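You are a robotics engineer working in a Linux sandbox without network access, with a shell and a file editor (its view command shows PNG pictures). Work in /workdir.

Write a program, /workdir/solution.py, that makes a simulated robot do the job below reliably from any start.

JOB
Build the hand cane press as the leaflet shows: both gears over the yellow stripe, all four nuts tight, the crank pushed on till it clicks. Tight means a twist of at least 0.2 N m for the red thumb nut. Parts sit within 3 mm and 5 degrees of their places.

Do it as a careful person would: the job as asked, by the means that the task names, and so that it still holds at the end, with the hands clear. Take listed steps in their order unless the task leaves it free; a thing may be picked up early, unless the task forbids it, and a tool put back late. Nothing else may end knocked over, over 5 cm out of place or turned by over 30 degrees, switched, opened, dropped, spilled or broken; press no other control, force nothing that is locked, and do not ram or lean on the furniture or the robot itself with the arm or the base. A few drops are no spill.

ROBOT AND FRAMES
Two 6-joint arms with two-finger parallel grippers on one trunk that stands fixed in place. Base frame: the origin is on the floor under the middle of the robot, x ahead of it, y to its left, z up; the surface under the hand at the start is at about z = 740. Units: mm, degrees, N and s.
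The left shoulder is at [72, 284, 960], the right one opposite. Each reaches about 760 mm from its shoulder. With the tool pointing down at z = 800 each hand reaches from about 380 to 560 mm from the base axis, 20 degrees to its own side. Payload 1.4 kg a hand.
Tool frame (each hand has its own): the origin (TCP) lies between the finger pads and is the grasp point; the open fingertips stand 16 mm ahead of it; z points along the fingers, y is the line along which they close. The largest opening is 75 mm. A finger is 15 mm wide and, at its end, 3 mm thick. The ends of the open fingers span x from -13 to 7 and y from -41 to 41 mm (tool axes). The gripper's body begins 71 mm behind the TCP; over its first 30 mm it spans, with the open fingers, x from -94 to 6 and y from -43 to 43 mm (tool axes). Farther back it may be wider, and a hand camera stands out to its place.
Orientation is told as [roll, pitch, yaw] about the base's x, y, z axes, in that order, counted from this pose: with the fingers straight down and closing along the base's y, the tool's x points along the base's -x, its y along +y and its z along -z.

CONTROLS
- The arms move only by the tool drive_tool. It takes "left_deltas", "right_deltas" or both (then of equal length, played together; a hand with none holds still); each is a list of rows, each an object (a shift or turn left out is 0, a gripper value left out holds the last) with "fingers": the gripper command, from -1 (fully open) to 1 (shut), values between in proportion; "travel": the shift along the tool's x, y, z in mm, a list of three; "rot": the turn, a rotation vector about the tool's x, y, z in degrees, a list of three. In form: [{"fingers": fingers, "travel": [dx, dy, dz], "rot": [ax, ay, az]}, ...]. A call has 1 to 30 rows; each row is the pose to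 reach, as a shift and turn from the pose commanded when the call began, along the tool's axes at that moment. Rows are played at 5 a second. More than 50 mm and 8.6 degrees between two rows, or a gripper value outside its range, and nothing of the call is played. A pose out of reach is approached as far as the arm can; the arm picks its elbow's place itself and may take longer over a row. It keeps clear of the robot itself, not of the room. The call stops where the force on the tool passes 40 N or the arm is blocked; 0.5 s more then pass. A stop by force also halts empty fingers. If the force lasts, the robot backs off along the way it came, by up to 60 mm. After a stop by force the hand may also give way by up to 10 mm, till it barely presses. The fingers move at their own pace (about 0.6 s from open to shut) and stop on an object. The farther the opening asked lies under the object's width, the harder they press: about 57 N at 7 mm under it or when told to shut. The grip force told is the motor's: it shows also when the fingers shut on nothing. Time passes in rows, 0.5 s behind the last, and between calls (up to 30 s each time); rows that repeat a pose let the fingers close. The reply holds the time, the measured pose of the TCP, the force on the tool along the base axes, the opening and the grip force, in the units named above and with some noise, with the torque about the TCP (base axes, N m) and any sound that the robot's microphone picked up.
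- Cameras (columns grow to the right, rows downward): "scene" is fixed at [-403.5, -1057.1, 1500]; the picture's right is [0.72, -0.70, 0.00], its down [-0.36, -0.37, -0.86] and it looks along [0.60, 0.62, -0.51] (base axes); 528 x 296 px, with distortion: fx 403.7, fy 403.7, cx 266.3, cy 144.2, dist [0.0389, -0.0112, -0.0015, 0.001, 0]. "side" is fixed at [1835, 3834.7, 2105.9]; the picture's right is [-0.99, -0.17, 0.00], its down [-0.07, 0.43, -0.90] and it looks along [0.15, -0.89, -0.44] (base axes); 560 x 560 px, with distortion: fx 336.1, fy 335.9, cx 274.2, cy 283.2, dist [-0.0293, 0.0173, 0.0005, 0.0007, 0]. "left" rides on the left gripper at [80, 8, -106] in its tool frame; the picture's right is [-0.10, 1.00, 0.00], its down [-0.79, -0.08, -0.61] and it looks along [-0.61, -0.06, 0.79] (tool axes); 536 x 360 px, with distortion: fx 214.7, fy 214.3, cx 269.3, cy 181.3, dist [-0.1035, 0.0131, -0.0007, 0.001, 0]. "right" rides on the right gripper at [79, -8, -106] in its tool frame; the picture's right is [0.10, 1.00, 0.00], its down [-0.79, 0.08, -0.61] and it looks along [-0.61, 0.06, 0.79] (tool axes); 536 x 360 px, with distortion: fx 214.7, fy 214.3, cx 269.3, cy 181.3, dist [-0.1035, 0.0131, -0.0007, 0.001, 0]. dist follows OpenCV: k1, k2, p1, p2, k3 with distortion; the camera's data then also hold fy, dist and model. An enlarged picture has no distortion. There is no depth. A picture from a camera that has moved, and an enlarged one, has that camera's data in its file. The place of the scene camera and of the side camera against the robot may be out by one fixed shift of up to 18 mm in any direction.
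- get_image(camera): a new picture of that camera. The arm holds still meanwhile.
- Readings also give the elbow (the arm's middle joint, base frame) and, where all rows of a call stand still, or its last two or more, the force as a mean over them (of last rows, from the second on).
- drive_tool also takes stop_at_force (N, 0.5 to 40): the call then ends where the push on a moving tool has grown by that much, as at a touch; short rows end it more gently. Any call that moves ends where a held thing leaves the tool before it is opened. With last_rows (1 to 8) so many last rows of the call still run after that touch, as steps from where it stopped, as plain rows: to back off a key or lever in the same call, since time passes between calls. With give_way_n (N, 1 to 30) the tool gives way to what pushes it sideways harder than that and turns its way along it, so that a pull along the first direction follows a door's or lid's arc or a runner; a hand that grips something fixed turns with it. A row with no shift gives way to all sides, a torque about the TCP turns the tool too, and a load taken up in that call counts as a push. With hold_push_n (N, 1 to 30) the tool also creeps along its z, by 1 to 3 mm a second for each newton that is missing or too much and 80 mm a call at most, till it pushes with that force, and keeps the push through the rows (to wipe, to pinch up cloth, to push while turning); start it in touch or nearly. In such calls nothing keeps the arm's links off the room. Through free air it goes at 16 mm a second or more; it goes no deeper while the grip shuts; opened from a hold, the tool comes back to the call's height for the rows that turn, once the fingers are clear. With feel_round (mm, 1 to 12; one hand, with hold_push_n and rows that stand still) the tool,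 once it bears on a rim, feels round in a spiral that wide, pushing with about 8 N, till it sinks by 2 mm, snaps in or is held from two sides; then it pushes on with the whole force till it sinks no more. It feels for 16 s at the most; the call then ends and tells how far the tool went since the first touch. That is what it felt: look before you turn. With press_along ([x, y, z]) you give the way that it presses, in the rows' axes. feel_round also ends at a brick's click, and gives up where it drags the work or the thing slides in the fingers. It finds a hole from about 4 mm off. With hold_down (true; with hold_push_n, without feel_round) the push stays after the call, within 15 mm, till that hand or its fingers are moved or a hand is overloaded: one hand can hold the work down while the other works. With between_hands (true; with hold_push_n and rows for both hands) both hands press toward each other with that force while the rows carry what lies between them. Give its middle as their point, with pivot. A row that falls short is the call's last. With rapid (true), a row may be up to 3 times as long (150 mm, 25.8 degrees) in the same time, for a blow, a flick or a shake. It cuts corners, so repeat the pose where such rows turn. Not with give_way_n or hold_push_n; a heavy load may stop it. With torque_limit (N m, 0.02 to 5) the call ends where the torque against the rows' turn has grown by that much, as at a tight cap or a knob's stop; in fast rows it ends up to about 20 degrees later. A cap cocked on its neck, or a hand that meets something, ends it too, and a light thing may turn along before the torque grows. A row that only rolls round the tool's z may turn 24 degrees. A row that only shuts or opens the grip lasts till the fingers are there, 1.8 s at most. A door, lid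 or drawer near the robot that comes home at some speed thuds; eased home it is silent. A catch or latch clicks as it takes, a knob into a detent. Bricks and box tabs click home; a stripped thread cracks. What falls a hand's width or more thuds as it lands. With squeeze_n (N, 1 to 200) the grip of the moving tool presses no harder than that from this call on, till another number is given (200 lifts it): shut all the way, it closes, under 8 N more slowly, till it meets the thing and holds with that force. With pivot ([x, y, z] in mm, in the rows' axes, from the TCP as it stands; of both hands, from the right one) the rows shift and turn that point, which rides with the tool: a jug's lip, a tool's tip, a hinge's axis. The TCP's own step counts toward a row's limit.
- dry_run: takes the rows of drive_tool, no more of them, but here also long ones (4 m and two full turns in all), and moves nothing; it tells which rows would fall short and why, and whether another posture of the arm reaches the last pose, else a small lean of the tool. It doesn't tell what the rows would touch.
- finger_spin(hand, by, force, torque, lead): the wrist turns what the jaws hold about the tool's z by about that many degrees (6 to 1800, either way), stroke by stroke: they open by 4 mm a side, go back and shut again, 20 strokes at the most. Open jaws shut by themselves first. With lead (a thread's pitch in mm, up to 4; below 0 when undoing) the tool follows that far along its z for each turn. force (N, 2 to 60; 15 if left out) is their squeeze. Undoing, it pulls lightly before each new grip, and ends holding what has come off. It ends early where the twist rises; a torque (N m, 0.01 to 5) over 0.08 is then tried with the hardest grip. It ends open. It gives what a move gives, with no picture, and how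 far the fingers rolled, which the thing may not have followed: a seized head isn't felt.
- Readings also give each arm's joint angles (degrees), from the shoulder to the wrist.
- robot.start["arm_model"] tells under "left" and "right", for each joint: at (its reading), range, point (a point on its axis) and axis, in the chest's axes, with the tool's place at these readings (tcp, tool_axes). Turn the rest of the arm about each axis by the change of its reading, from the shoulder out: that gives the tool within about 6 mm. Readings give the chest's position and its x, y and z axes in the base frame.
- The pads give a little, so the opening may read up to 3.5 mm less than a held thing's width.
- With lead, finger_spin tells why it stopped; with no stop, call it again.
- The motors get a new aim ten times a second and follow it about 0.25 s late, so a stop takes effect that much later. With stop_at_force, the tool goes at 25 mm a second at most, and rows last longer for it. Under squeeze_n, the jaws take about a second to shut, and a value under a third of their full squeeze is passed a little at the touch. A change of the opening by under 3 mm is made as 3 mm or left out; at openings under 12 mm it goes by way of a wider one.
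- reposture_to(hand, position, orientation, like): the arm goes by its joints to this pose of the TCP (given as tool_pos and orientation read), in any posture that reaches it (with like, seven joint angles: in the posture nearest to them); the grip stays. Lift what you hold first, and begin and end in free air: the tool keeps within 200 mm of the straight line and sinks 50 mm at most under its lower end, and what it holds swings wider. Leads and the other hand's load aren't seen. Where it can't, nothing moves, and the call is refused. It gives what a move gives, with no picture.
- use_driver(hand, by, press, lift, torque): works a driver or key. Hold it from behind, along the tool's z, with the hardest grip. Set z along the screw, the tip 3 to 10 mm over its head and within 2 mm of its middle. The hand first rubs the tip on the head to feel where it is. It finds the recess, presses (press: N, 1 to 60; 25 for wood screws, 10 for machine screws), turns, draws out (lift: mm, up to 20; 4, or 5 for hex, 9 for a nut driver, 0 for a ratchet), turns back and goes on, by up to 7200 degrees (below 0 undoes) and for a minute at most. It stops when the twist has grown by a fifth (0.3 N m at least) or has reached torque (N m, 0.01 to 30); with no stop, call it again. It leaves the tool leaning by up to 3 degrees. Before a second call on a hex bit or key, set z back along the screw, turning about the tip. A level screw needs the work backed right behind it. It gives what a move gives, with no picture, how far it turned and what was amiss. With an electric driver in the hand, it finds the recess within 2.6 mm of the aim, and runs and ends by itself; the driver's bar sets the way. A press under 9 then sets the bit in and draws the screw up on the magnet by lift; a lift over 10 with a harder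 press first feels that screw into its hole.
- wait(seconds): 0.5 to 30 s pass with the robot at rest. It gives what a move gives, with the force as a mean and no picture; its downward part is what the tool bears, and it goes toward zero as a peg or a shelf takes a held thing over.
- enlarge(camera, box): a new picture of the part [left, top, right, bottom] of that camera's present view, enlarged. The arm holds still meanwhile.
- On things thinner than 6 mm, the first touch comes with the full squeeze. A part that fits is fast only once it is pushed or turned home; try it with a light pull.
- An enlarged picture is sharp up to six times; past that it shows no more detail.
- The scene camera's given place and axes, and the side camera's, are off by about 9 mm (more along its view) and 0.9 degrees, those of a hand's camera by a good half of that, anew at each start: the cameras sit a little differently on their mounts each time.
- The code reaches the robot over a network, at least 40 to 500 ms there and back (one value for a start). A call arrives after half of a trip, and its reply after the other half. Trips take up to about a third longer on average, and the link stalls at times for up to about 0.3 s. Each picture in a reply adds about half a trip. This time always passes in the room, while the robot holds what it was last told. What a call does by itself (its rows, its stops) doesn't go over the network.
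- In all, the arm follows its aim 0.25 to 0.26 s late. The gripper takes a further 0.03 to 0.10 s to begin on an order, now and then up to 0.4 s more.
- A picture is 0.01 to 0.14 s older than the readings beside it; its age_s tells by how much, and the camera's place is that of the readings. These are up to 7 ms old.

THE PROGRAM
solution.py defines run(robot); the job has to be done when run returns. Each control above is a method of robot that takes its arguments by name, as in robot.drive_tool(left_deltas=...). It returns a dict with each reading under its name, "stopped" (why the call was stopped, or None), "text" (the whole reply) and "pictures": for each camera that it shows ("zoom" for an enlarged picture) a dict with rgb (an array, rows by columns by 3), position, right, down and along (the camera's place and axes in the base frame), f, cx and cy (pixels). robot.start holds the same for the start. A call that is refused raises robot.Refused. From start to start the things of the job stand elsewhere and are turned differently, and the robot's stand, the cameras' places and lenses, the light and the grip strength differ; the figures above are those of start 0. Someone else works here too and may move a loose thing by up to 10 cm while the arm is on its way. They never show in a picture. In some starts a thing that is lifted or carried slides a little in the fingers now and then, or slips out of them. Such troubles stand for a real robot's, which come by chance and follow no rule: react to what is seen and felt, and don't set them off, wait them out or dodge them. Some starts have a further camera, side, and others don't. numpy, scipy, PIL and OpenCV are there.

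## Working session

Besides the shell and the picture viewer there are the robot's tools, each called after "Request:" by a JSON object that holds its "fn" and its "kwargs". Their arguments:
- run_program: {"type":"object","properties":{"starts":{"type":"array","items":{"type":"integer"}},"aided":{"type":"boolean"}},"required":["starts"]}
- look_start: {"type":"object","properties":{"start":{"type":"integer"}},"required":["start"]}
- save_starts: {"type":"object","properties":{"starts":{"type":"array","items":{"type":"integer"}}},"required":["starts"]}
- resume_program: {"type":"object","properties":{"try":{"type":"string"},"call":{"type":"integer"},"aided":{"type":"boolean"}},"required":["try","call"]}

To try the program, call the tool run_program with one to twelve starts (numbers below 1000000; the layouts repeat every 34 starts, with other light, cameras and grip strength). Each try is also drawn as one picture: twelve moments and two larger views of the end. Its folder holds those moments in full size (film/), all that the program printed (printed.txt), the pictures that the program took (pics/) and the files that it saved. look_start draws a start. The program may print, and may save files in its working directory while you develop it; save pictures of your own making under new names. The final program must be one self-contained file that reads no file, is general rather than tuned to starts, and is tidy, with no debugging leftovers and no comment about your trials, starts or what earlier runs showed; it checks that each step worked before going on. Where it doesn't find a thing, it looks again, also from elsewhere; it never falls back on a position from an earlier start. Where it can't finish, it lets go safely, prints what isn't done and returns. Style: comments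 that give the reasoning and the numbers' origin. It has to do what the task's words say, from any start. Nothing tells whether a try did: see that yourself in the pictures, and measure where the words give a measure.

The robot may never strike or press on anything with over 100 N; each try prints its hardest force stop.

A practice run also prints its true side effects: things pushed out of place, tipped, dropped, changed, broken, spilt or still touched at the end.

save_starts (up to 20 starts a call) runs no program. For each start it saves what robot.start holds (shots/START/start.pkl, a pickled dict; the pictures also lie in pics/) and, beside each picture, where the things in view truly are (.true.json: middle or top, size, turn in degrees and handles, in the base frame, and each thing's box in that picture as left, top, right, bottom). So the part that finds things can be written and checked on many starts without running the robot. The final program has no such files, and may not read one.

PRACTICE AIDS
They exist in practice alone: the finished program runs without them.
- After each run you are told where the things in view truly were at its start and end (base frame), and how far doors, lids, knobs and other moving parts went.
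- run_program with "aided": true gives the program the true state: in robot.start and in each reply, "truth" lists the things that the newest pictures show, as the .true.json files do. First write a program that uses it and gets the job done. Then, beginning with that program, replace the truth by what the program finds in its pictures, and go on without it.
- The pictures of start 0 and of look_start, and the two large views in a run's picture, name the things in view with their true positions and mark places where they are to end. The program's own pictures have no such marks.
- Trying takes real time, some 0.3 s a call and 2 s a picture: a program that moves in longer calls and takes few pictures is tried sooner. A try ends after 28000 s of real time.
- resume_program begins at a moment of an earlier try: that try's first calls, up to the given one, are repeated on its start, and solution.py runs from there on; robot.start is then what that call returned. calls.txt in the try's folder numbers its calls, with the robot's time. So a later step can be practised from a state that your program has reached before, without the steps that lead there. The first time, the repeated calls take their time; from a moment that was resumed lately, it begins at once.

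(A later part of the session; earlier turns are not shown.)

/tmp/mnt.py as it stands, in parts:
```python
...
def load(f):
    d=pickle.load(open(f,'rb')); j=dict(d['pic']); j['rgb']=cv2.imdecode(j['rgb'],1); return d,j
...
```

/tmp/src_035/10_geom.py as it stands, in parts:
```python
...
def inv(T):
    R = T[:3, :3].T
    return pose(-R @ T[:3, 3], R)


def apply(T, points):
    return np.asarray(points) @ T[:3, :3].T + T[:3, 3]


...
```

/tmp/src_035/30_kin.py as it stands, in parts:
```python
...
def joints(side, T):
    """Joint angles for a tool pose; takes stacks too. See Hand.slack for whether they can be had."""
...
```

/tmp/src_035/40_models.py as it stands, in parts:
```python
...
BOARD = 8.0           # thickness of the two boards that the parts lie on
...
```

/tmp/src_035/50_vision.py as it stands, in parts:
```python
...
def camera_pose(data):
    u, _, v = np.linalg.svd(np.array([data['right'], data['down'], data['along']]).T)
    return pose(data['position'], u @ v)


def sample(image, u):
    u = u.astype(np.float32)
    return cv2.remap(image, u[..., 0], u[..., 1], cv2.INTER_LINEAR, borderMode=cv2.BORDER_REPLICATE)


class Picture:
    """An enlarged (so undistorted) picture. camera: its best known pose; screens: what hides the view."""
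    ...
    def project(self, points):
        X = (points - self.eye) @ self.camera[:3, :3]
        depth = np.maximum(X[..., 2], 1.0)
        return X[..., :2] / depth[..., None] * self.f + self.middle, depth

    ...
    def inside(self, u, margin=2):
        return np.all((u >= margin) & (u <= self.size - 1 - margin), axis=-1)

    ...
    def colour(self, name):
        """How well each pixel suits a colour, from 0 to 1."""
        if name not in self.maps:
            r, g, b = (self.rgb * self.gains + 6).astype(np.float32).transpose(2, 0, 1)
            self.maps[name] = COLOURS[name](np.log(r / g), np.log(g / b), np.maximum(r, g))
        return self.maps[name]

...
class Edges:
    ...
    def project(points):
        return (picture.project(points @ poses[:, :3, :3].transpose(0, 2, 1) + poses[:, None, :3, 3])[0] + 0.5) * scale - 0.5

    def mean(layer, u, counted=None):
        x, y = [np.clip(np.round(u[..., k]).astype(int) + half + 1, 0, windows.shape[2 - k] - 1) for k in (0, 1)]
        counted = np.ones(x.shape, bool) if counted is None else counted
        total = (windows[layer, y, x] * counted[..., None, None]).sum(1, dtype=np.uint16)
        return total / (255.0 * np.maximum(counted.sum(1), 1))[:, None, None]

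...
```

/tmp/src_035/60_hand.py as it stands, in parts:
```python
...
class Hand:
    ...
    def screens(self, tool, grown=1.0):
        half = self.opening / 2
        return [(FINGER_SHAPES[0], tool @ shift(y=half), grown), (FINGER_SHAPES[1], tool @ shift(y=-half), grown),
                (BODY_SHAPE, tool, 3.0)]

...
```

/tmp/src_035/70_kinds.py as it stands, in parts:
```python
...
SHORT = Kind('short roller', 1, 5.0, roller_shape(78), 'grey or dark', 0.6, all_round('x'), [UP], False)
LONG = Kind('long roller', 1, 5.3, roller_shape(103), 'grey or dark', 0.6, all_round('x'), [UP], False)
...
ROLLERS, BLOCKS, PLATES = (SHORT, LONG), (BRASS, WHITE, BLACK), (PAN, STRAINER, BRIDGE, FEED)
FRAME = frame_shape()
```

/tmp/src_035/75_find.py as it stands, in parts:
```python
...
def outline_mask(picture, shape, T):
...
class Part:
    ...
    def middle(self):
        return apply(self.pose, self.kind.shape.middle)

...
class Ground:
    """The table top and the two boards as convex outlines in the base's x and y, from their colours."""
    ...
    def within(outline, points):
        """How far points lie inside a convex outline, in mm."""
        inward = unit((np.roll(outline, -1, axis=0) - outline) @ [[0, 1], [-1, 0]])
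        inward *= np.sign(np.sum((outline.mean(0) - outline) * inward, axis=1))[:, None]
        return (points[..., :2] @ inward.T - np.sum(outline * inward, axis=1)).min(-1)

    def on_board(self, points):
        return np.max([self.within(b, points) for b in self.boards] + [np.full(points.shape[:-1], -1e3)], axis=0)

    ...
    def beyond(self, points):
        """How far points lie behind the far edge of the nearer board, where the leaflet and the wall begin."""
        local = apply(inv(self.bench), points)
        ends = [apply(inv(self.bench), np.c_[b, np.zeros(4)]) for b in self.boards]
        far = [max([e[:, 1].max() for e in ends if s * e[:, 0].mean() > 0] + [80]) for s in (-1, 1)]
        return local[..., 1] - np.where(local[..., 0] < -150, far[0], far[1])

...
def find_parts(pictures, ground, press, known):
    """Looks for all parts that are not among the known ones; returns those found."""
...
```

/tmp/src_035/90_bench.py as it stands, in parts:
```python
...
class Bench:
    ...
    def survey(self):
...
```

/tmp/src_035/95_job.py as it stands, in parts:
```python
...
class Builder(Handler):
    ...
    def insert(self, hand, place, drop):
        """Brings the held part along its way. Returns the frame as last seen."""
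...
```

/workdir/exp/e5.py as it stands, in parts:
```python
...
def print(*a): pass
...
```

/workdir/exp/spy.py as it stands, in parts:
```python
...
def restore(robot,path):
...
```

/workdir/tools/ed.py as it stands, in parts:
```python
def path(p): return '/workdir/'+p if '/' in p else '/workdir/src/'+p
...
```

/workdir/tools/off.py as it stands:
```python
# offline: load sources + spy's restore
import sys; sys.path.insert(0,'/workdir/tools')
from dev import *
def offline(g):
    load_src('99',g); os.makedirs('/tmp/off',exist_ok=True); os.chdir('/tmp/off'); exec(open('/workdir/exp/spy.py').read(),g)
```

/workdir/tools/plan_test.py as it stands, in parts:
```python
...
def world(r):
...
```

```bash
cd /workdir; grep -n "found\|CHECK\|MISHAP\|tour" runs/036_start88/log.txt | head -60; echo; grep -n "found\|CHECK\|MISHAP\|tour\|fetch\|move\| take" runs/036_start83/log.txt | head -60
```

```text
61:  31   tour
93:  52   tour -> .
95:  52     found crank [ 601.4 -193.   760. ] up [-0.  1.  0.]
96:  52     found nut [ 368.9 -148.7  754.6] up [0. 0. 1.]
97:  52     found nut [359.7  22.3 754.7] up [-0.6  0.2  0.8]
98:  52     found brass block [454.2 -96.  761.8] up [ 0. -0.  1.]
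99:  52     found short roller [542.1 408.6 778.5] up [-0.  0.  1.]
100:  52     found strainer [479.1 316.1 757.2] up [ 0. -0.  1.]
101:  52     found white block [ 505.4 -145.5  775.9] up [-0. -0.  1.]
102:  52     found white block [467.3 -40.  772.7] up [ 0. -0.  1.]
103:  52     found bridge [615.  -99.2 748.3] up [ 0. -0.  1.]
104:  52     found bridge [612.6 -29.3 750. ] up [ 0. -0.  1.]
105:  52     found black block [390.8 -35.3 759.7] up [0. 0. 1.]
106:  52     found black block [375.8 -93.3 760.1] up [-0. -0.  1.]
107:  52     found nut [ 480.  -247.1  756.2] up [0.4 0.6 0.7]
108:  52     found brass block [412.5  22.  762.4] up [-0.   0.2  1. ]
109:  52     found pan [450.2 448.4 757.5] up [-0.   0.1  1. ]
110:  52     found feed plate [326.  431.8 761.7] up [ 0.1 -0.2  1. ]
111:  52     found nut [ 364.3 -255.4  756.1] up [ 1. -0. -0.]
112:  52     found long roller [624.7 415.1 782.2] up [-0. -0.  1.]
115:  52 CHECKPOINT survey call 52 t 78.90 cpu 28.78 rss 351 16:40:28
236: 118 CHECKPOINT near call 118 t 215.30 cpu 36.20 rss 555 16:43:11

62:  35   tour
94:  56   tour -> .
96:  56     found feed plate [439.7 280.2 760.9] up [ 0.1 -0.1  1. ]
97:  56     found nut [ 522.2 -317.2  754.3] up [-0. -0.  1.]
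98:  56     found nut [ 560.2 -381.5  754.9] up [-0. -0.  1.]
99:  56     found nut [ 437.  -305.2  754.7] up [-0.  0.  1.]
100:  56     found brass block [ 541.5 -256.2  760.7] up [-0. -0.  1.]
101:  56     found brass block [ 504.7 -196.4  760.4] up [ 0. -0.  1.]
102:  56     found short roller [635.4 276.3 777.7] up [0. 0. 1.]
103:  56     found long roller [724.8 275.5 780.6] up [-0. -0.  1.]
104:  56     found pan [537.  322.1 760.3] up [-0. -0.  1.]
105:  56     found strainer [563.1 191.7 758.1] up [-0. -0.  1.]
106:  56     found white block [ 614.4 -176.   772.2] up [ 0. -0.  1.]
107:  56     found white block [ 562.9 -301.6  773.5] up [ 0. -0.  1.]
108:  56     found bridge [ 699.5 -250.8  750. ] up [ 0. -0.  1.]
109:  56     found bridge [ 696.5 -174.3  752.5] up [0. 0. 1.]
110:  56     found black block [ 466.  -256.   759.2] up [-0. -0.  1.]
111:  56     found black block [ 486.7 -133.8  758.9] up [ 0.  -0.3  1. ]
112:  56     found crank [ 661.3 -304.8  759.5] up [-0.  1.  0.]
113:  56     found nut [ 410.6 -363.1  755.8] up [ 1.  0. -0.]
116:  56 CHECKPOINT survey call 56 t 73.40 cpu 15.52 rss 340 16:40:10
120:  56   move black block@[ 486.7 -133.8  758.4] . ((.,T[646.5  -9.6 740. ]),(.,T[456.5  -9.2 740. ]))
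121:  56     take black block@[ 486.7 -133.8  758.4] 1 .
131:  64       left grip 0 -> 24.30 56.8 moved [ 0.2  0.2  0.3 -0.   0.  -0. ]
143:  66     take -> (112,0)
159:  72         left grip 36.30 -> 36.30 0.2 moved [ 0.  -0.2 -0.   0.  -0.   0. ]
163:  73   move -> True
173:  80     left grip 0 -> 18.90 57.2 moved [ 1.7  4.2  0.4 -0.8  0.   3.6]
174:  81     right grip 0 -> 19.60 56.8 moved [ 0.7 -3.   0.2  1.2  0.2 -3. ]
230: 117     left grip 0 -> 22.30 57.2 moved [ 1.4  3.3 -1.5 -0.9  0.1  3.2]
231: 118     right grip 0 -> 22.30 57.1 moved [ 0.9 -1.9 -0.7  1.3  0.4 -3.2]
268: 136 CHECKPOINT near call 136 t 188.90 cpu 21.35 rss 566 16:42:41
273: 136     fetch (pan>[ 0.  0. 28.])
274: 136       take pan@[537.  322.1 761.6] 1 .
286: 146         left grip 0 -> 57.70 56.7 moved [ 1.4 -0.   3.   0.   0.  -0. ]
291: 148       take -> (472,1)
292: 148     fetch -> (left,pan>[ 0.  0. 28.],0.00)
359: 184       left grip 65.70 -> 65.60 0.2 moved [ 0.5 -1.  -0.1 -0.1 -0.2  0. ]
```

```bash
cd /workdir && cat src/60_hand.py; cat runs/035_start88/pics/047_zoom.json
```

```text
# ----------------------------------------------------------------------------
# One arm with its gripper and camera. All poses here are true ones, as far as
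# they are known; the motors' readings differ from them by self.error(q).
# ----------------------------------------------------------------------------
WIDEST = 75.0
# How far each joint's aim has to lead before friction lets it move, in degrees (from the readings).
DEADBAND = np.array([0.3, 0.8, 0.65, 0.6, 0.55, 0.55])
# Shaking the aim to and fro, less each row, leaves the joints in the middle of their dead bands.
# The signs make the joints' effects on the tool partly cancel.
SHAKE = DEADBAND * (1, 1, -1, -1, 1, 1)
FADING = (2.5, -2.2, 1.9, -1.6, 1.3, -1.0, 0.7, 0.0)
GIVE = np.degrees(1 / np.array([80, 80, 80, 10, 10, 10.0]))      # degrees that a joint yields for each N m
FINGER_SHAPES = [Shape([p * (1, s, 1) for p in finger_pieces(0)], pitch=30) for s in (1, -1)]
BODY_SHAPE = Shape([box((-94, 8), (-45, 45), (-101, -65))], pitch=30)


class Mishap(Exception):
    """A try has gone wrong, but another may work."""


class Hand:
    def __init__(self, robot, name):
        self.robot, self.name, self.side, self.reply = robot, name, SIDES[name], robot.start
        self.optics = robot.start['pictures'][name]
        self.told_mount = inv(self.read_pose()) @ camera_pose(self.optics)
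        self.mount = self.told_mount        # the camera in tool axes
        self.gains = np.ones(3)             # the camera's colour correction
        self.offsets = np.zeros(6)          # true joint angles less read ones
        self.bias = np.zeros(6)             # what the aims must lead by at rest, beyond the load's share
        self.weight = 0.0                   # of the load, in N
        self.push = np.zeros(3)             # the force that the load is to press with, in N
        self.command = self.read_pose()
        self.read_q = joints(self.side, self.command)
        self.stopped, self.clicked = None, False
        self.mate = None                    # the other hand
        self.part, self.held = None, None   # what it carries, and that part's pose in tool axes
        self.width = 0.0                    # the opening when it took that part
        self.slipped_at = None              # where it was when a part last slipped
        self.retreat = []                   # tool poses that lead out of the press, the last one first

    # -- state ---------------------------------------------------------------
    def reading(self, key):
        return np.array(self.reply[f'{self.name}_{key}'], float)

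    def read_pose(self):
        axes = Rotation.from_euler('xyz', self.reading('orientation'), degrees=True).as_matrix()
        return pose(self.reading('tool_pos'), axes @ TOOL_DOWN)

    def error(self, q):
        return self.offsets + sag(q)

    def slack(self, tools):
        """Degrees to the nearest joint limit at each tool pose. The elbow swings fast near full reach: it counts a third."""
        q = joints(self.side, tools)
        q -= self.error(q)
        return np.minimum((q - LOWEST) / (1, 1, 3, 1, 1, 1), HIGHEST - q).min(-1)

    @property
    def q(self):
        return self.read_q + self.error(self.read_q)

    def droop(self, q):
        """How far the motors' aim has to lie beyond posture q to bear the load and to push there.

        The joints are soft, so this pushes straight where an aim beyond the work would bend the wrist.
        """
        force = self.weight * UP + self.push
        if not force.any():
            return self.bias
        point = 14 * UP if self.part is None else self.held[:3, 3]      # the fingertips, or the load's middle
        return self.bias + GIVE * np.degrees(levers(self.side, q, point) @ force / 1000)

    @property
    def tool(self):
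        return forward(self.side, self.q)

    @property
    def opening(self):
        return float(self.reading('opening'))

    def note(self, reply, command):
        self.reply, self.command = reply, command
        self.read_q = joints(self.side, self.read_pose())

    def take(self, reply, command):
        self.note(reply, command)
        self.clicked |= any(sound in reply['text'].partition('heard:')[2] for sound in ('click', 'snap'))
        self.stopped = reply['stopped'] or 'out of reach' in reply['text']
        if self.stopped:      # that moves the commands of both arms, by amounts that the reply doesn't tell
            self.mate.reply = reply
            self.mate.resync()
            self.resync()

    # -- motion --------------------------------------------------------------
    def aim_for(self, q):
        """What the motors are told for a true posture."""
        return np.clip(q - self.error(q) + self.droop(q),
                       LOWEST + (-20, -20, -4, 0.5, 0.5, 0.5), HIGHEST + (20, 5, 5, -0.5, -0.5, -0.5))

    def rows(self, aims, opening=None):
        """drive_tool rows for a list of joint aims, and the command that they end at."""
        poses = forward(self.side, np.array([self.aim_for(q) for q in aims]))
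        rows = [{'travel': D[:3, 3].tolist(), 'rot': rotvec(D[:3, :3]).tolist()} for D in inv(self.command) @ poses]
        if opening is not None:
            for row in rows:
                row['fingers'] = float(np.clip(1 - 2 * opening / WIDEST, -1, 1))
        return rows, poses[-1]

    def spaced(self, aims, rapid=False):
        """The aims with more put in between where a row would be too long for drive_tool."""
        last, longer = joints(self.side, self.command), 3 if rapid else 1
        last, out = last + self.error(last) - self.droop(last), []
        for q in aims:
            for n in itertools.count(1):
                steps = np.linspace(last, q, n + 1)
                T = forward(self.side, np.array([self.aim_for(s) for s in steps]))
                if norm(np.diff(T[:, :3, 3], axis=0)).max() < 46 * longer and max(
                        norm(rotvec(a[:3, :3].T @ b[:3, :3])) for a, b in zip(T, T[1:])) < 7.9 * longer:
                    break
            out += list(steps[1:])
            last = q
        return out

    def play(self, aims, opening=None, **options):
        """Plays joint aims, one a row. False if the robot stopped on the way."""
        aims = self.spaced(aims, options.get('rapid'))
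        for i in range(0, len(aims), 30):
            rows, command = self.rows(aims[i:i + 30], opening)
            self.take(self.robot.drive_tool(**{self.name + '_deltas': rows}, **options), command)
            if self.part and (self.opening < self.width - 2.5 or 'left the tool' in str(self.stopped)):
                self.slipped_at, self.width = self.tool[:3, 3], self.opening
                raise Mishap(f'the {self.part.kind.name} slipped')
            if self.stopped:
                return False
        return True

    def led(self, path):
        """Aims for a path of joint angles: each joint that has to move is led by its dead band."""
        aims, stuck = [], self.q
        for q in path:
            moves = np.abs(q - stuck) > 0.12
            aims.append(q + DEADBAND * np.sign(q - stuck) * moves)
            stuck = np.where(moves, q, stuck)
        return aims

    def straight(self, start, end, mm=25, degrees=5):
        return joints(self.side, np.array(line(start, end, mm, degrees)))

    def glide(self, T, mm=25, opening=None, **options):
        return self.play(self.led(self.straight(self.tool, T, mm)), opening, **options)

    def back_out(self):
        """Leaves the press the way it came. False if it is held back."""
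        corners, self.retreat, self.push = [self.tool] + self.retreat[::-1], [], np.zeros(3)
        if len(corners) > 1:
            self.play(self.led(np.vstack([self.straight(a, b, 8) for a, b in zip(corners, corners[1:])])))
        return norm(gap(self.tool, corners[-1])[:3]) < 18

    def settle(self, T, within=1.0, tries=3, fading=FADING):
        """Brings the tool to rest at T by the readings, as near as friction allows. Returns the distance left."""
        q = joints(self.side, T)
        for _ in range(tries):
            if norm(gap(self.tool, T)[:3]) < within or not self.play([q + k * SHAKE for k in fading]):
                break
            self.bias = np.clip(self.bias + 0.45 * (q - self.q), -1.8, 1.8)
        return norm(gap(self.tool, T)[:3])

    def rattle(self, T, push, shakes=(1.5, -1.5, 1.5, -1.5, 0)):
        """Aims at T, pushes (N) and shakes: the joints don't stick, and what it holds finds a hole 2 mm off."""
        self.push = push
        self.play([joints(self.side, T) + k * SHAKE for k in shakes])
        self.push = np.zeros(3)

    def relax(self):
        """Aims where the arm stands, so that it no longer pushes or carries anything."""
        self.push, self.weight = np.zeros(3), 0.0
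        self.play([self.q] * 2)

    @staticmethod
    def squared(held, planned):
        """A part's pose in the hand once the pads have centred it and turned it square to them."""
        R = least_turn(held[:3, :3] @ planned[1, :3], Y_AXIS) @ held[:3, :3]
        pinched = inv(planned)[:3, 3]
        return pose(apply(held, pinched) * (1, 0, 1) - R @ pinched, R)

    def touches(self, shape, held):
        """Whether both pads would bear on a part that lay so in the hand."""
        pads = [box((-12, -6, 0, 6), [side * self.opening / 2], (-6, 0, 5, 10, 15)) for side in (1, -1)]
        return all(shape.distance(apply(inv(held), pad)).min() < 2.5 for pad in pads)

    def grip(self, opening, squeeze=200):
        """Moves the fingers alone; such a row lasts till they are there. A squeeze of 200 N is no limit."""
        row = {'fingers': float(np.clip(1 - 2 * opening / WIDEST, -1, 1))}
        self.take(self.robot.drive_tool(**{self.name + '_deltas': [row]}, squeeze_n=squeeze), self.command)

    def resync(self):
        """Gives the arm an absolute aim where it stands, so that the command is known again."""
        T = self.read_pose()
        angles = Rotation.from_matrix(T[:3, :3] @ TOOL_DOWN).as_euler('xyz', degrees=True)
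        self.note(self.reply, T)
        with contextlib.suppress(self.robot.Refused):
            self.note(self.robot.reposture_to(hand=self.name, position=T[:3, 3].tolist(), orientation=angles.tolist(),
                                              like=self.reading('joint angles').tolist()), T)

    # -- sight ---------------------------------------------------------------
    def screens(self, tool, grown=1.0):
        half = self.opening / 2
        return [(FINGER_SHAPES[0], tool @ shift(y=half), grown), (FINGER_SHAPES[1], tool @ shift(y=-half), grown),
                (BODY_SHAPE, tool, 3.0)]

    def look(self, points=None, margin=15):
        """An enlarged picture round the points with so many mm to spare, or of the whole view."""
        size = np.array(self.optics['rgb'].shape[1::-1])
        low, high = np.zeros(2), size
        if points is not None:
            X = apply(inv(self.tool @ self.mount), np.atleast_2d(points))
            depth = np.maximum(X[:, 2:], 40)
            x = np.clip(np.vstack([(X[:, :2] + s * margin) / depth for s in (-1, 1)]), -1.5, 1.5)
            r2, (k1, k2) = np.sum(x * x, axis=1, keepdims=True), self.optics['dist'][:2]
            u = x * (1 + k1 * r2 + k2 * r2 ** 2) * self.optics['f'] + (self.optics['cx'], self.optics['cy'])
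            low, high = np.clip(u.min(0), 0, size), np.clip(u.max(0), 0, size)
            half = np.maximum((high - low) / 2, (45, 30))      # six times enlarged is the most that is sharp
            middle = np.clip((low + high) / 2, half, size - half)
            low, high = middle - half, middle + half
        data = self.robot.enlarge(camera=self.name, box=[int(round(v)) for v in (*low, *high)])['pictures']['zoom']
        # The picture's own camera pose is fresher than the last reply's readings.
        self.read_q = joints(self.side, camera_pose(data) @ inv(self.told_mount))
        tool = self.tool
        return Picture(data, tool @ self.mount, self.screens(tool), self.gains)

    def find_mount(self):
        """Learns where the camera truly sits on the hand from where it sees the fingers. False if that is in doubt."""
        fingers = Shape(mirrored(finger_pieces(self.opening), 'y'))
        self.mount, tool = self.told_mount, self.tool
        picture = self.look(apply(tool, fingers.corners[fingers.corners[:, 2] > -50]), 8)
        picture.screens = [(BODY_SHAPE, tool, 3.0)]
        # The mounts are off by some 5 mm and half a degree. From a single start the fit may stick on the wrong edges.
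        T = max([fit(picture, fingers, tool @ shift(*off), springs(5, 0.5), (24, 16, 10, 6, 4), 'dark', (), tool, 600)
                 for off in itertools.product((-7, 0, 7), repeat=3)], key=lambda found: found[1])[0]
        self.mount = inv(T) @ picture.camera
        # A true fit meets two thirds of the edges or more.
        return fit(picture, fingers, T, springs(0.3, 0.05), (4,), most=600)[1] > 0.63


def drive_both(hands, aims, openings=(None, None), **options):
    """Plays a list of aims for each hand together; the shorter list waits at its end."""
    aims = [hand.spaced(a) for hand, a in zip(hands, aims)]
    count = max(len(a) for a in aims)
    aims = [a + a[-1:] * (count - len(a)) for a in aims]
    for i in range(0, count, 30):
        calls = [hand.rows(a[i:i + 30], o) for hand, a, o in zip(hands, aims, openings)]
        reply = hands[0].robot.drive_tool(**{h.name + '_deltas': rows for h, (rows, _) in zip(hands, calls)}, **options)
        hands[0].note(reply, calls[0][1])
        hands[1].take(reply, calls[1][1])
        if hands[1].stopped:
            return False
    return True


{"position": [389.1, 435.5, 998.0], "right": [-0.2606, 0.9633, 0.0642], "down": [0.4889, 0.0744, 0.8692], "along": [0.8325, 0.2578, -0.4903], "f": 336.4, "cx": 257.1, "cy": 318.7, "age_s": 0.046}
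```

```bash
cd /workdir && cat src/70_kinds.py
```

```text
# ----------------------------------------------------------------------------
# The kinds of part: how they look, how they may lie, and how to hold them
# ----------------------------------------------------------------------------
X_AXIS, Y_AXIS = np.eye(3)[:2]
HALF_TURN = [np.eye(4), turn('z', 180)]
ANY_SIDE_UP = HALF_TURN + [turn('x', 180), turn('y', 180)]


def all_round(axis):
    return [turn(axis, a) for a in range(0, 360, 15)]


class Kind:
    """weight: in N. sure: a likeness that only a true fit reaches. twins: the turns that leave the part as it was.
    ups: its directions that point up when it rests flat."""

    def __init__(self, name, count, weight, shape, colour, sure, twins, ups, leans=True):
        self.name, self.count, self.weight, self.shape, self.colour = name, count, weight, shape, colour
        self.sure, self.twins, self.leans = sure, np.array(twins), leans
        self.rests = [least_turn(np.array(up) + 1e-6, UP) for up in ups]
        self.flat = self.distinct([rot('z', a) @ R for R in self.rests for a in range(0, 360, 6)], 4)
        self.tilted = None

    def distinct(self, turns, degrees):
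        """Thins out a list of turns, so that no two, twins counted, lie closer than so many degrees."""
        kept = turns[0][None]
        for R in turns[1:]:
            traces = (R @ self.twins[:, :3, :3]).reshape(-1, 9) @ kept.reshape(-1, 9).T
            if traces.max() < 1 + 2 * np.cos(np.radians(degrees + 7.5 * (len(self.twins) > 4))):
                kept = np.concatenate([kept, R[None]])
        return kept

    def any_way(self):
        """Turns that cover all the ways in which it might lean."""
        if self.tilted is None:
            slim = self.shape.radius > 45      # a long part leans by little, but its heading matters more
            leans = [rot('x', a) @ rot('y', b) for a in (-16, 0, 16) for b in (-8, 0, 8)]
            turns = ([R @ lean for R in self.flat for lean in leans] if slim else
                     list(Rotation.random(3000, random_state=0).as_matrix()))
            self.tilted = self.distinct(turns, 6 if slim else 15)
        return self.tilted

    def lowest(self, R):
        """The height of its lowest point above its origin, for a turn or a stack of them."""
        return (R[..., 2, :] @ self.shape.corners.T).min(-1)


PAN = Kind('pan', 1, 0.6, pan_shape(), 'grey', 0.73, HALF_TURN, [UP, Y_AXIS])
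STRAINER = Kind('strainer', 1, 0.5, strainer_shape(), 'grey', 0.74, HALF_TURN, [UP], False)
BRASS = Kind('brass block', 2, 1.7, block_shape(13.8, 1, 0), 'brass', 0.68, HALF_TURN, [UP, -UP, X_AXIS, Y_AXIS])
WHITE = Kind('white block', 2, 0.5, block_shape(26.8, 1, 1), 'white', 0.69, ANY_SIDE_UP, [UP, X_AXIS, Y_AXIS])
BLACK = Kind('black block', 2, 0.3, block_shape(12.8, 0, 1), 'dark', 0.72, HALF_TURN, [UP, -UP, X_AXIS, Y_AXIS])
SHORT = Kind('short roller', 1, 5.0, roller_shape(78), 'grey or dark', 0.6, all_round('x'), [UP], False)
LONG = Kind('long roller', 1, 5.3, roller_shape(103), 'grey or dark', 0.6, all_round('x'), [UP], False)
BRIDGE = Kind('bridge', 2, 0.7, bridge_shape(), 'grey', 0.74, ANY_SIDE_UP, [UP, X_AXIS], False)
NUT = Kind('nut', 4, 0.2, nut_shape(), 'red', 0.72, all_round('z'), [UP, -UP, X_AXIS])
FEED = Kind('feed plate', 1, 0.3, feed_shape(), 'yellow', 0.62, HALF_TURN, [UP, -UP, Y_AXIS])
CRANK = Kind('crank', 1, 1.0, crank_shape(), 'green or red', 0.58, [np.eye(4)], [X_AXIS, Y_AXIS, -Y_AXIS])
# How many to look for, the plainest to see first. Both rollers are sought as short ones and told apart later.
SOUGHT = {kind: kind.count + (kind is SHORT) for kind in (FEED, CRANK, NUT, BRASS, SHORT, PAN, STRAINER, WHITE, BRIDGE, BLACK)}
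ROLLERS, BLOCKS, PLATES = (SHORT, LONG), (BRASS, WHITE, BLACK), (PAN, STRAINER, BRIDGE, FEED)
FRAME = frame_shape()
```

```bash
cd /workdir && cat > /tmp/s88.py <<'E'
import sys; sys.path.insert(0,'/workdir/tools')
from off import *
offline(globals())
import json
job=restore(None,'/workdir/runs/036_start88/ck/survey.pkl')
def mk(run,n,side):
    h=job.hands[side]; d=json.load(open(f'/workdir/runs/{run}/pics/{n:03d}_zoom.json')); d['rgb']=cv2.imread(f'/workdir/runs/{run}/pics/{n:03d}_zoom.png')[:,:,::-1].copy()
    h.read_q=joints(side,camera_pose(d)@inv(h.told_mount)); t=h.tool
    p=Picture(d,t@h.mount,h.screens(t),h.gains); p.fits={}; p.n=n; return p
pics=[mk('035_start88',n,1) for n in (40,42,45,47,49)]+[mk('035_start88',n,-1) for n in (53,56,58,60,63)]
g=Ground(pics,job.stands[0])
L=[p for p in job.world.parts if p.kind is LONG][0]
print('036: within',job.world.ground.within(job.world.ground.table,L.middle),'beyond',job.world.ground.beyond(L.middle))
print('035: within',g.within(g.table,L.middle),'beyond',g.beyond(L.middle))
for gg in (job.world.ground,g):
    print([apply(inv(gg.bench),np.c_[b,np.zeros(4)])[:,:2].round() for b in gg.boards])
print('local',apply(inv(g.bench),L.middle))
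_c=recognise
def recognise(p,k,u,s=()):
    r=_c(p,k,u,s)
    if k is SHORT and r[1] is not None:
        m=apply(r[1],k.shape.middle); print(p.n,u.round(),round(r[0],2),m.round(),g.within(g.table,m),g.beyond(m))
    return r
f=find_parts(pics,g,job.world.press,[])
print([(p.kind.name,p.middle.round().tolist()) for p in f if p.kind in ROLLERS],len(f))
E
python3 /tmp/s88.py
```

```text
036: within 152.33360498089928 beyond 4.666425035189832
035: within 152.33360498089928 beyond 4.666425035189832
[array([[-101., -185.],
       [-142.,   47.],
       [-416.,   -2.],
       [-374., -233.]]), array([[ 378., -210.],
       [ 378.,  105.],
       [ 126.,  105.],
       [ 126., -210.]])]
[array([[-101., -185.],
       [-142.,   47.],
       [-414.,   -1.],
       [-373., -233.]]), array([[ 378., -210.],
       [ 378.,  105.],
       [ 126.,  105.],
       [ 126., -210.]])]
local [-272.6   84.7   31.3]
49 [258. 186.] 0.36 [546. 393. 778.] 231.8758344663487 -74.87580448923438
56 [270. 186.] 0.13 [451. -31. 781.] 156.4447850348273 -209.25308937367208
63 [174. 166.] 0.16 [612. -79. 780.] 181.15772719383745 -49.49614198041718
47 [218. 206.] 0.34 [540. 426. 774.] 200.09837428135864 -79.48289640065764
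49 [338. 150.] 0.62 [542. 409. 779.] 217.36885115162113 -78.2316287867933
60 [390. 170.] 0.13 [ 548. -134.  782.] 219.2621939636197 -115.01542340224626
63 [226. 218.] 0.2 [673. -36. 782.] 119.3930479076464 12.268537390451911
45 [166. 230.] 0.32 [446. 439. 777.] 159.14204580238857 -172.93801334557128
63 [298. 230.] 0.18 [646.  -3. 777.] 144.6264244770548 -12.964839110654566
47 [414. 174.] 0.26 [555. 704. 780.] -77.576558857402 -55.389835329936204
53 [418. 214.] 0.2 [267. 160. 783.] -23.11750046771033 -386.6597447327436
60 [414. 238.] 0.23 [675. -41. 780.] 117.16851314059875 14.49307214580756
40 [374. 246.] 0.18 [467. 300. 782.] 179.2769455720413 -156.29646483022344
56 [234. 246.] 0.16 [521. -47. 780.] 226.7596619985386 -139.1344623406453
49 [110. 166.] 0.16 [474. 315. 777.] 186.49352440262766 -148.77093179474616
56 [138. 250.] 0.18 [554. -48. 780.] 238.1753940335591 -106.51380875144014
58 [430. 242.] 0.17 [418. -74. 778.] 122.42386665348357 -243.7394234665823
42 [374. 254.] 0.28 [449. 436. 777.] 162.31819620303457 -169.84711596386683
42 [306. 254.] 0.28 [450. 436. 777.] 162.70691941499632 -169.4569048112632
42 [238. 258.] 0.19 [463. 322. 782.] 175.41201890598614 -159.7039642122524
40 [438. 206.] 0.17 [467. 308. 780.] 179.07083491366092 -156.33806766207448
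45 [234. 258.] 0.33 [450. 443. 769.] 163.32348955988704 -168.66691694749898
49 [186.  98.] 0.19 [467. 351. 779.] 178.8302153807876 -155.54139027639252
45 [ 94. 214.] 0.29 [450. 413. 778.] 162.8861413491344 -169.8818321018249
49 [446. 162.] 0.14 [570. 437. 776.] 189.9454173916717 -48.86205322491787
63 [378.  94.] 0.14 [510. -20. 778.] 215.9407685596047 -149.65202788114476
58 [ 86. 246.] 0.19 [ 491. -378.  780.] -22.543194276784718 -180.34022912713334
42 [438. 274.] 0.2 [437. 480. 780.] 144.5705931724271 -180.31428372958334
53 [446. 274.] 0.2 [266. 198. 781.] -23.314990597305723 -386.26394629857845
47 [466. 110.] 0.23 [438. 629. 778.] -5.020483843425495 -175.0225502784001
58 [386. 298.] 0.23 [455. -41. 780.] 160.53837295216084 -205.26540117281922
56 [186. 298.] 0.16 [546. -53. 782.] 246.71614892670448 -115.05456365444718
58 [326. 302.] 0.21 [ 493. -111.  781.] 196.32629531095233 -170.01216174336344
40 [ 54. 278.] 0.13 [373. -38. 777.] 78.35630999145252 -287.3928839361138
60 [486. 238.] 0.19 [670.   4. 777.] 120.86872655190132 10.792858827423174
49 [274.  46.] 0.11 [535. 406. 778.] 220.61871171031248 -85.4254045371008
53 [46. 94.] 0.11 [459. -13. 781.] 165.2271497681466 -200.27732670656718
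47 [226.  38.] 0.1 [441. 473. 778.] 151.83680672940488 -176.80721538765118
40 [502. 166.] 0.14 [503. 355. 779.] 215.61616533306642 -118.66389308320913
47 [110.  30.] 0.1 [496. 421. 778.] 204.0663630914135 -123.42943004408289
60 [ 26. 154.] 0.07 [ 602. -418.  781.] -3.7926644867650197 -70.97865187005698
45 [ 22. 186.] 0.16 [504. 366. 782.] 216.39517748598877 -117.61993791361203
53 [298. 338.] 0.16 [461. 281. 781.] 172.49351821343674 -188.80637199804693
45 [238. 194.] 0.23 [446. 449. 774.] 159.30709285334643 -172.52503026133326
53 [390. 134.] 0.22 [267. 150. 783.] -23.1151438158264 -386.7712081338348
63 [326. 226.] 0.12 [630.   0. 779.] 160.7059872779215 -29.044401903556604
63 [190. 226.] 0.27 [ 683. -107.  781.] 110.87580593519408 20.785779216199785
58 [126. 190.] 0.2 [ 458. -359.  780.] -21.288154693906137 -212.88596494634777
47 [358. 234.] 0.21 [639. 618. 782.] 7.47309801610777 25.96968998070963
63 [258. 238.] 0.21 [678. -37. 779.] 113.52827381502391 18.133311480465863
42 [386. 254.] 0.28 [453. 435. 772.] 165.59997093499743 -166.5925943290302
42 [318. 254.] 0.27 [449. 436. 778.] 162.27937855011453 -169.88436741347033
56 [410.  90.] 0.1 [348. -32. 779.] 54.15624202534741 -311.5268616124137
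60 [382. 266.] 0.22 [673. -57. 781.] 119.54269322902803 12.118892025350874
40 [ 86. 110.] 0.19 [263. 108. 767.] -28.387223478611475 -392.4964324838296
60 [450. 250.] 0.23 [675. -41. 779.] 116.68782329833641 14.973761988179035
42 [450. 274.] 0.2 [438. 480. 779.] 144.63620433134412 -179.33207223769864
56 [474. 154.] 0.19 [269.  40. 778.] -23.7718408936189 -388.6362108460546
63 [298. 294.] 0.24 [689.  56. 778.] 99.51953312184673 32.1420523621689
40 [166.  54.] 0.16 [262. 122. 772.] -28.528516137839688 -392.4842209889011
58 [ 54. 306.] 0.15 [ 540. -408.  779.] -24.42896766517228 -132.0585051098525
42 [406. 318.] 0.17 [514. 471. 779.] 154.77722106085764 -103.8807840334847
60 [30. 66.] 0.07 [ 559. -407.  781.] -14.51707571361662 -113.48177638478103
49 [326.  26.] 0.13 [517. 422. 780.] 204.08078827800853 -102.33206575646659
53 [466. 334.] 0.2 [266. 309. 781.] -21.73421494563337 -357.0274459839917
58 [ 18. 262.] 0.19 [ 491. -378.  780.] -22.578947238888617 -180.48987047777445
56 [338.  18.] 0.1 [293. -50. 779.] -1.735228864550436 -367.5917642346729
56 [526. 226.] 0.22 [269.  72. 779.] -23.397049814490174 -387.9105251957572
47 [210. 226.] 0.61 [627. 429. 778.] 149.90077529374787 7.099253181785684
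45 [382. 230.] 0.14 [405. 630. 780.] -5.8593877450772425 -208.13851549621467
45 [422. 154.] 0.12 [333. 632. 780.] -10.233300809508137 -279.42953460933023
63 [258. 258.] 0.25 [675. -47. 779.] 117.07260934191982 14.58897593227232
60 [422. 270.] 0.19 [677. -55. 778.] 115.76074235084388 15.90084290727168
45 [390.  74.] 0.1 [263. 546. 780.] -23.2516934374583 -352.4496563691902
42 [494. 294.] 0.34 [534. 665. 781.] -38.32789614033072 -77.62815382984343
45 [302. 318.] 0.21 [522. 630. 781.] -3.725275344064812 -90.65096098952006
60 [ 30. 242.] 0.17 [ 717. -427.  780.] -4.99722293634494 43.70970312869929
42 [454. 338.] 0.22 [551. 623. 781.] 4.092032330289726 -62.06378915410937
42 [442.  18.] 0.04 [313. 432. 780.] 26.38979132477482 -305.80864408608016
42 [534. 250.] 0.23 [423. 620. 780.] 4.246037103644312 -189.65482091860127
[('short roller', [542.0, 409.0, 779.0])] 16
```

```bash
cd /workdir && cat > /tmp/bey.py <<'E'
import sys; sys.path.insert(0,'/workdir/tools')
from off import *
offline(globals())
seen={}
for f in sorted(glob.glob('/workdir/runs/*/ck/survey.pkl')):
    n=int(f.split('start')[1].split('/')[0])
    if int(f.split('runs/')[1][:3])<24: continue
    try: job=restore(None,f)
    except Exception as e: print(f,e); continue
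    g=job.world.ground; ends=[apply(inv(g.bench),np.c_[b,np.zeros(4)]) for b in g.boards]
    far=[round(max([e[:,1].max() for e in ends if s*e[:,0].mean()>0]+[-999])) for s in(-1,1)]
    P=job.world.parts; loc=lambda p: apply(inv(g.bench),p.middle)
    L=[p for p in P if p.kind is LONG]; R=max([p for p in P if loc(p)[0]>0],key=lambda p:loc(p)[1])
    print(n%34,f.split('/')[3],len(P),'far',far,'long',L and (loc(L[0])[:2].round(),round(float(g.beyond(L[0].middle))),'onb',round(float(g.on_board(L[0].middle)))),'right',R.kind.name,loc(R)[:2].round(),round(float(g.beyond(R.middle))),'minwithin',round(min(g.within(g.table,p.middle) for p in P)))
E
python3 /tmp/bey.py | sort -n; grep -n "^BOARD\|^CRADLE\|^TABLE_Z" src/*.py
```

```text
0 027_start0 17 far [130, 108] long [] right bridge [168.  57.] -52 minwithin 50
0 030_start34 18 far [144, 111] long (array([-279.,   73.]), -71, 'onb', 50) right bridge [171.  57.] -55 minwithin 63
1 024_start1 18 far [143, 105] long (array([-271.,   76.]), -67, 'onb', 43) right bridge [169.  55.] -50 minwithin 56
1 029_start35 18 far [135, 102] long (array([-273.,   77.]), -58, 'onb', 33) right bridge [170.  53.] -49 minwithin 56
2 024_start2 18 far [142, 106] long (array([-270.,   76.]), -67, 'onb', 44) right crank [339.  56.] -49 minwithin 33
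2 029_start36 18 far [146, 105] long (array([-271.,   76.]), -70, 'onb', 47) right crank [338.  53.] -52 minwithin 32
3 024_start3 18 far [163, 114] long (array([-255.,    5.]), -158, 'onb', 123) right bridge [173.  63.] -51 minwithin 51
3 029_start37 18 far [159, 114] long (array([-271.,   94.]), -64, 'onb', 42) right bridge [173.  63.] -51 minwithin 52
4 024_start4 18 far [149, 106] long (array([-272.,   78.]), -71, 'onb', 47) right bridge [168.  54.] -52 minwithin 39
4 029_start38 18 far [145, 105] long (array([-273.,   81.]), -64, 'onb', 40) right bridge [168.  53.] -52 minwithin 38
5 024_start5 18 far [148, 118] long (array([-306., -106.]), -255, 'onb', 62) right nut [389. 101.] -17 minwithin 46
5 029_start39 18 far [149, 114] long (array([-276.,   77.]), -72, 'onb', 47) right nut [391. 100.] -15 minwithin 42
6 026_start6 18 far [141, 109] long (array([-275.,   75.]), -66, 'onb', 42) right bridge [244.  53.] -55 minwithin 56
7 026_start7 18 far [136, 112] long (array([-272.,   98.]), -38, 'onb', 33) right bridge [234.  58.] -54 minwithin 25
7 034_start75 18 far [145, 108] long (array([-272.,   98.]), -47, 'onb', 43) right bridge [159.  62.] -46 minwithin 25
8 026_start8 18 far [129, 105] long (array([-273.,   74.]), -55, 'onb', 30) right bridge [244.  53.] -52 minwithin 37
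9 024_start9 18 far [142, 106] long (array([-305., -110.]), -252, 'onb', 60) right bridge [244.  53.] -53 minwithin 17
9 029_start43 17 far [150, 102] long (array([-274.,   70.]), -79, 'onb', 49) right bridge [244.  51.] -51 minwithin 16
10 024_start10 18 far [165, 124] long (array([-306.,  103.]), -62, 'onb', 45) right crank [379.  93.] -31 minwithin 29
10 029_start44 18 far [161, 120] long (array([-306.,  102.]), -59, 'onb', 42) right crank [376.  93.] -27 minwithin 30
11 026_start11 18 far [163, 114] long (array([-281.,   99.]), -64, 'onb', 41) right bridge [236.  68.] -47 minwithin 49
12 024_start12 18 far [138, 102] long (array([-273.,   76.]), -63, 'onb', 39) right bridge [168.  53.] -49 minwithin 76
12 029_start46 18 far [142, 103] long (array([-274.,   74.]), -68, 'onb', 43) right bridge [244.  53.] -50 minwithin 73
13 026_start13 18 far [116, 105] long (array([-293.,   74.]), -42, 'onb', 30) right bridge [209. 102.] -3 minwithin 35
14 026_start14 18 far [145, 106] long (array([-273.,   74.]), -71, 'onb', 47) right bridge [171.  51.] -55 minwithin 42
15 026_start15 18 far [136, 102] long (array([-286.,   74.]), -62, 'onb', 48) right bridge [245.  53.] -49 minwithin 12
15 036_start83 18 far [131, 102] long (array([-285.,   78.]), -53, 'onb', 39) right bridge [241.  53.] -49 minwithin 9
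16 026_start16 18 far [141, 105] long (array([-272.,   73.]), -68, 'onb', 43) right bridge [247.  52.] -54 minwithin 51
17 024_start17 18 far [144, 100] long (array([-273.,   80.]), -64, 'onb', 43) right bridge [242.  48.] -51 minwithin 31
17 029_start51 18 far [151, 97] long (array([-274.,   79.]), -72, 'onb', 50) right bridge [168.  48.] -49 minwithin 31
18 026_start18 18 far [144, 102] long (array([-270.,   75.]), -69, 'onb', 46) right bridge [170.  48.] -55 minwithin 26
19 026_start19 18 far [142, 105] long (array([-272.,   76.]), -66, 'onb', 42) right bridge [243.  53.] -52 minwithin 25
20 027_start20 16 far [-999, 109] long [] right bridge [172.  58.] -51 minwithin -6
20 030_start54 18 far [159, 109] long (array([-274.,   95.]), -65, 'onb', 42) right bridge [242.  57.] -51 minwithin 15
20 036_start88 18 far [47, 105] long (array([-273.,   85.]), 5, 'onb', -60) right bridge [241.  58.] -47 minwithin 15
21 024_start21 18 far [131, 102] long (array([-285.,   56.]), -75, 'onb', 48) right white block [427.  68.] -34 minwithin 52
21 029_start55 18 far [133, 103] long (array([-286.,   59.]), -74, 'onb', 47) right white block [429.  68.] -35 minwithin 51
22 027_start22 17 far [114, 78] long (array([-282.,   62.]), -52, 'onb', 31) right bridge [156.  28.] -52 minwithin 54
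22 030_start56 17 far [121, 79] long (array([-284.,   61.]), -60, 'onb', 39) right bridge [157.  28.] -52 minwithin 56
23 027_start23 18 far [140, 90] long (array([-279.,   78.]), -62, 'onb', 44) right nut [385.  61.] -29 minwithin 55
23 030_start57 18 far [139, 89] long (array([-278.,   81.]), -59, 'onb', 41) right nut [380.  60.] -29 minwithin 54
24 027_start24 18 far [104, 103] long (array([-272.,   73.]), -31, 'onb', 6) right bridge [244.  51.] -52 minwithin 46
24 030_start58 18 far [121, 102] long (array([-271.,   73.]), -48, 'onb', 25) right bridge [243.  53.] -50 minwithin 44
24 034_start58 18 far [125, 102] long (array([-272.,   73.]), -53, 'onb', 28) right bridge [243.  53.] -49 minwithin 44
25 027_start25 18 far [125, 84] long (array([-278.,   59.]), -66, 'onb', 44) right bridge [163.  33.] -51 minwithin 47
25 030_start59 18 far [124, 85] long (array([-279.,   62.]), -62, 'onb', 40) right bridge [163.  30.] -56 minwithin 46
26 027_start26 18 far [138, 95] long (array([-273.,   78.]), -59, 'onb', 42) right crank [335.  61.] -35 minwithin 11
26 030_start60 18 far [131, 95] long (array([-274.,   79.]), -52, 'onb', 35) right crank [333.  61.] -34 minwithin 14
27 028_start27 18 far [118, 109] long (array([-284.,   41.]), -76, 'onb', 45) right bridge [233.  49.] -60 minwithin 34
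27 030_start61 18 far [115, 112] long (array([-284.,   43.]), -73, 'onb', 42) right bridge [232.  60.] -52 minwithin 36
28 028_start28 18 far [144, 106] long (array([-272.,   80.]), -64, 'onb', 42) right bridge [249.  52.] -54 minwithin 69
28 030_start62 18 far [145, 103] long (array([-272.,   76.]), -69, 'onb', 45) right bridge [248.  51.] -51 minwithin 67
29 028_start29 18 far [127, 117] long (array([-282.,   54.]), -73, 'onb', 44) right bridge [236.  56.] -60 minwithin 60
29 030_start63 18 far [128, 117] long (array([-282.,   56.]), -72, 'onb', 43) right bridge [235.  58.] -59 minwithin 60
30 028_start30 18 far [141, 108] long (array([-270.,   75.]), -66, 'onb', 43) right bridge [173.  52.] -56 minwithin 43
30 034_start64 18 far [140, 108] long (array([-269.,   73.]), -67, 'onb', 44) right bridge [174.  51.] -57 minwithin 43
31 028_start31 18 far [127, 94] long (array([-301.,   48.]), -79, 'onb', 46) right bridge [167.  44.] -49 minwithin 53
31 034_start65 18 far [126, 91] long (array([-302.,   57.]), -70, 'onb', 37) right bridge [167.  45.] -46 minwithin 55
32 028_start32 18 far [141, 103] long (array([-272.,   75.]), -66, 'onb', 42) right bridge [245.  52.] -51 minwithin 20
32 034_start66 18 far [129, 103] long (array([-273.,   76.]), -53, 'onb', 29) right bridge [246.  53.] -50 minwithin 19
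33 028_start33 18 far [154, 105] long (array([-272.,   87.]), -67, 'onb', 46) right bridge [170.  48.] -57 minwithin 66
33 034_start67 18 far [145, 102] long (array([-273.,   86.]), -59, 'onb', 40) right bridge [168.  47.] -55 minwithin 64
src/40_models.py:7:TABLE_Z = 740.0
src/40_models.py:8:BOARD = 8.0           # thickness of the two boards that the parts lie on
src/40_models.py:9:CRADLE = 4.7          # a roller's cradles hold its gear this high above the board
src/85_plan.py:5:CRADLES = Shape(mirrored([box((56, 68), (-18, 18), (-32, 0))], 'x'), pitch=10)
```

```bash
cd /workdir && cat > /tmp/s88b.py <<'E'
exec(open('/tmp/s88.py').read().split("g=Ground")[0])
bench=job.stands[0]
cells = np.stack(np.meshgrid(np.arange(-570, 570, 3.), np.arange(-390, 240, 3.), [BOARD / 2]), -1)[:, :, 0]
C=apply(bench,cells); votes=np.zeros((6,)+cells.shape[:2])
for picture in pics:
    u, depth = picture.project(C)
    hidden = np.any([outline_mask(picture, shape, T) for shape, T, _ in picture.screens + [(FRAME, bench, 0)]], axis=0)
    weight = picture.inside(u) * (1 - sample(hidden.astype(np.float32), u)) * (300 / np.maximum(depth, 150)) ** 4
    votes += weight * np.array([np.ones_like(weight), *[sample(picture.colour(c), u) for c in ('wood', 'board')],*np.moveaxis(sample(picture.rgb,u),-1,0)])
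s=votes[0]+.01
a=np.dstack([votes[5]/s,votes[4]/s,votes[3]/s]); b=np.dstack([0*s,255*votes[2]/s,255*votes[1]/s])
cv2.imwrite('/workdir/view/a.png',cv2.resize(np.vstack([a[::-1],b[::-1]]).clip(0,255).astype(np.uint8),None,fx=2.5,fy=2.5,interpolation=cv2.INTER_NEAREST))
E
python3 /tmp/s88b.py; grep -n "board\|wood" src/50_vision.py; grep -n "def colour" -A45 src/50_vision.py | head -80
```

```text
9:# x = log(red / green), y = log(green / blue) and brightness v; wood has x 0.1 to 0.4, y 0.25 to 0.65.
21:    'wood': lambda x, y, v: ramp(np.abs(y - 0.46), 0.28, 0.2) * ramp(np.abs(x - 0.27), 0.26, 0.2) * ramp(v, 55, 75),
22:    'board': lambda x, y, v: COLOURS['wood'](x, y, v) * ramp(y - 1.8 * x, -0.04, 0.04),
83:    def colour(self, name):
84-        """How well each pixel suits a colour, from 0 to 1."""
85-        if name not in self.maps:
86-            r, g, b = (self.rgb * self.gains + 6).astype(np.float32).transpose(2, 0, 1)
87-            self.maps[name] = COLOURS[name](np.log(r / g), np.log(g / b), np.maximum(r, g))
88-        return self.maps[name]
89-
90-    def shrunk(self, image, scale):
91-        return cv2.resize(image, None, fx=scale, fy=scale, interpolation=cv2.INTER_AREA)
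92-
93-    def ridges(self, scale):
94-        """Edge strength in 8 directions, shrunk and smeared so that a rough guess still meets it."""
95-        if scale in self.maps:
96-            return self.maps[scale]
97-        fine = min(1.0, 3 * scale)
98-        rgb = self.shrunk(self.rgb, fine)
99-        gx, gy = [cv2.Sobel(rgb, cv2.CV_32F, *d, ksize=3, scale=1 / 8) / (rgb + 25) for d in ((1, 0), (0, 1))]
100-        xx, xy, yy = (gx * gx).sum(2), (gx * gy).sum(2), (gy * gy).sum(2)
101-        maps, size = [], self.shrunk(self.rgb, scale).shape[1::-1]
102-        for a in np.arange(8) * np.pi / 8:
103-            along = np.maximum(float(np.cos(a) ** 2) * xx + float(np.sin(2 * a)) * xy + float(np.sin(a) ** 2) * yy, 0)
104-            e = np.maximum(np.sqrt(along) - 1.5 * np.sqrt(np.maximum(xx + yy - along, 0)), 0)
105-            e = cv2.dilate((e / (e + 0.04)).astype(np.float32), np.ones((5, 5)))
106-            maps.append(cv2.resize(e, size, interpolation=cv2.INTER_AREA))
107-        return self.maps.setdefault(scale, np.array(maps))
108-
109-
110-class Edges:
111-    """A shape's edge samples that a picture should show, with the picture's edges near each."""
112-
113-    def __init__(self, picture, shape, T, reach, colour=None, screens=(), most=400):
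114-        k, outline = shape.seen_edges(apply(inv(T), picture.eye), most)
115-        X = apply(T, shape.points[k])
116-        u, depth = picture.project(X)
117-        tangent = picture.project(X + 0.1 * shape.tangents[k] @ T[:3, :3].T)[0] - u
118-        keep = picture.shows(X, screens) & (norm(tangent) * depth / picture.f > 0.025)
119-        self.share = keep.mean() if len(k) else 0.0
120-        self.index, self.outline, self.X, self.u, depth, tangent = [a[keep] for a in (k, outline, X, u, depth, unit(tangent))]
121-        self.count = len(self.index)
122-        if not self.count:
123-            return
124-        n = np.c_[tangent[:, 1], -tangent[:, 0]]
125-        out = picture.project(self.X + 0.1 * (shape.n1 + shape.n2)[self.index] @ T[:3, :3].T)[0] - self.u
126-        self.n = n * np.where(np.sum(out * n, axis=1) < 0, -1, 1)[:, None]
127-        x = (self.u - picture.middle) / picture.f
128-        # Pixels along the normal for each mm and degree that the shape is nudged.
```

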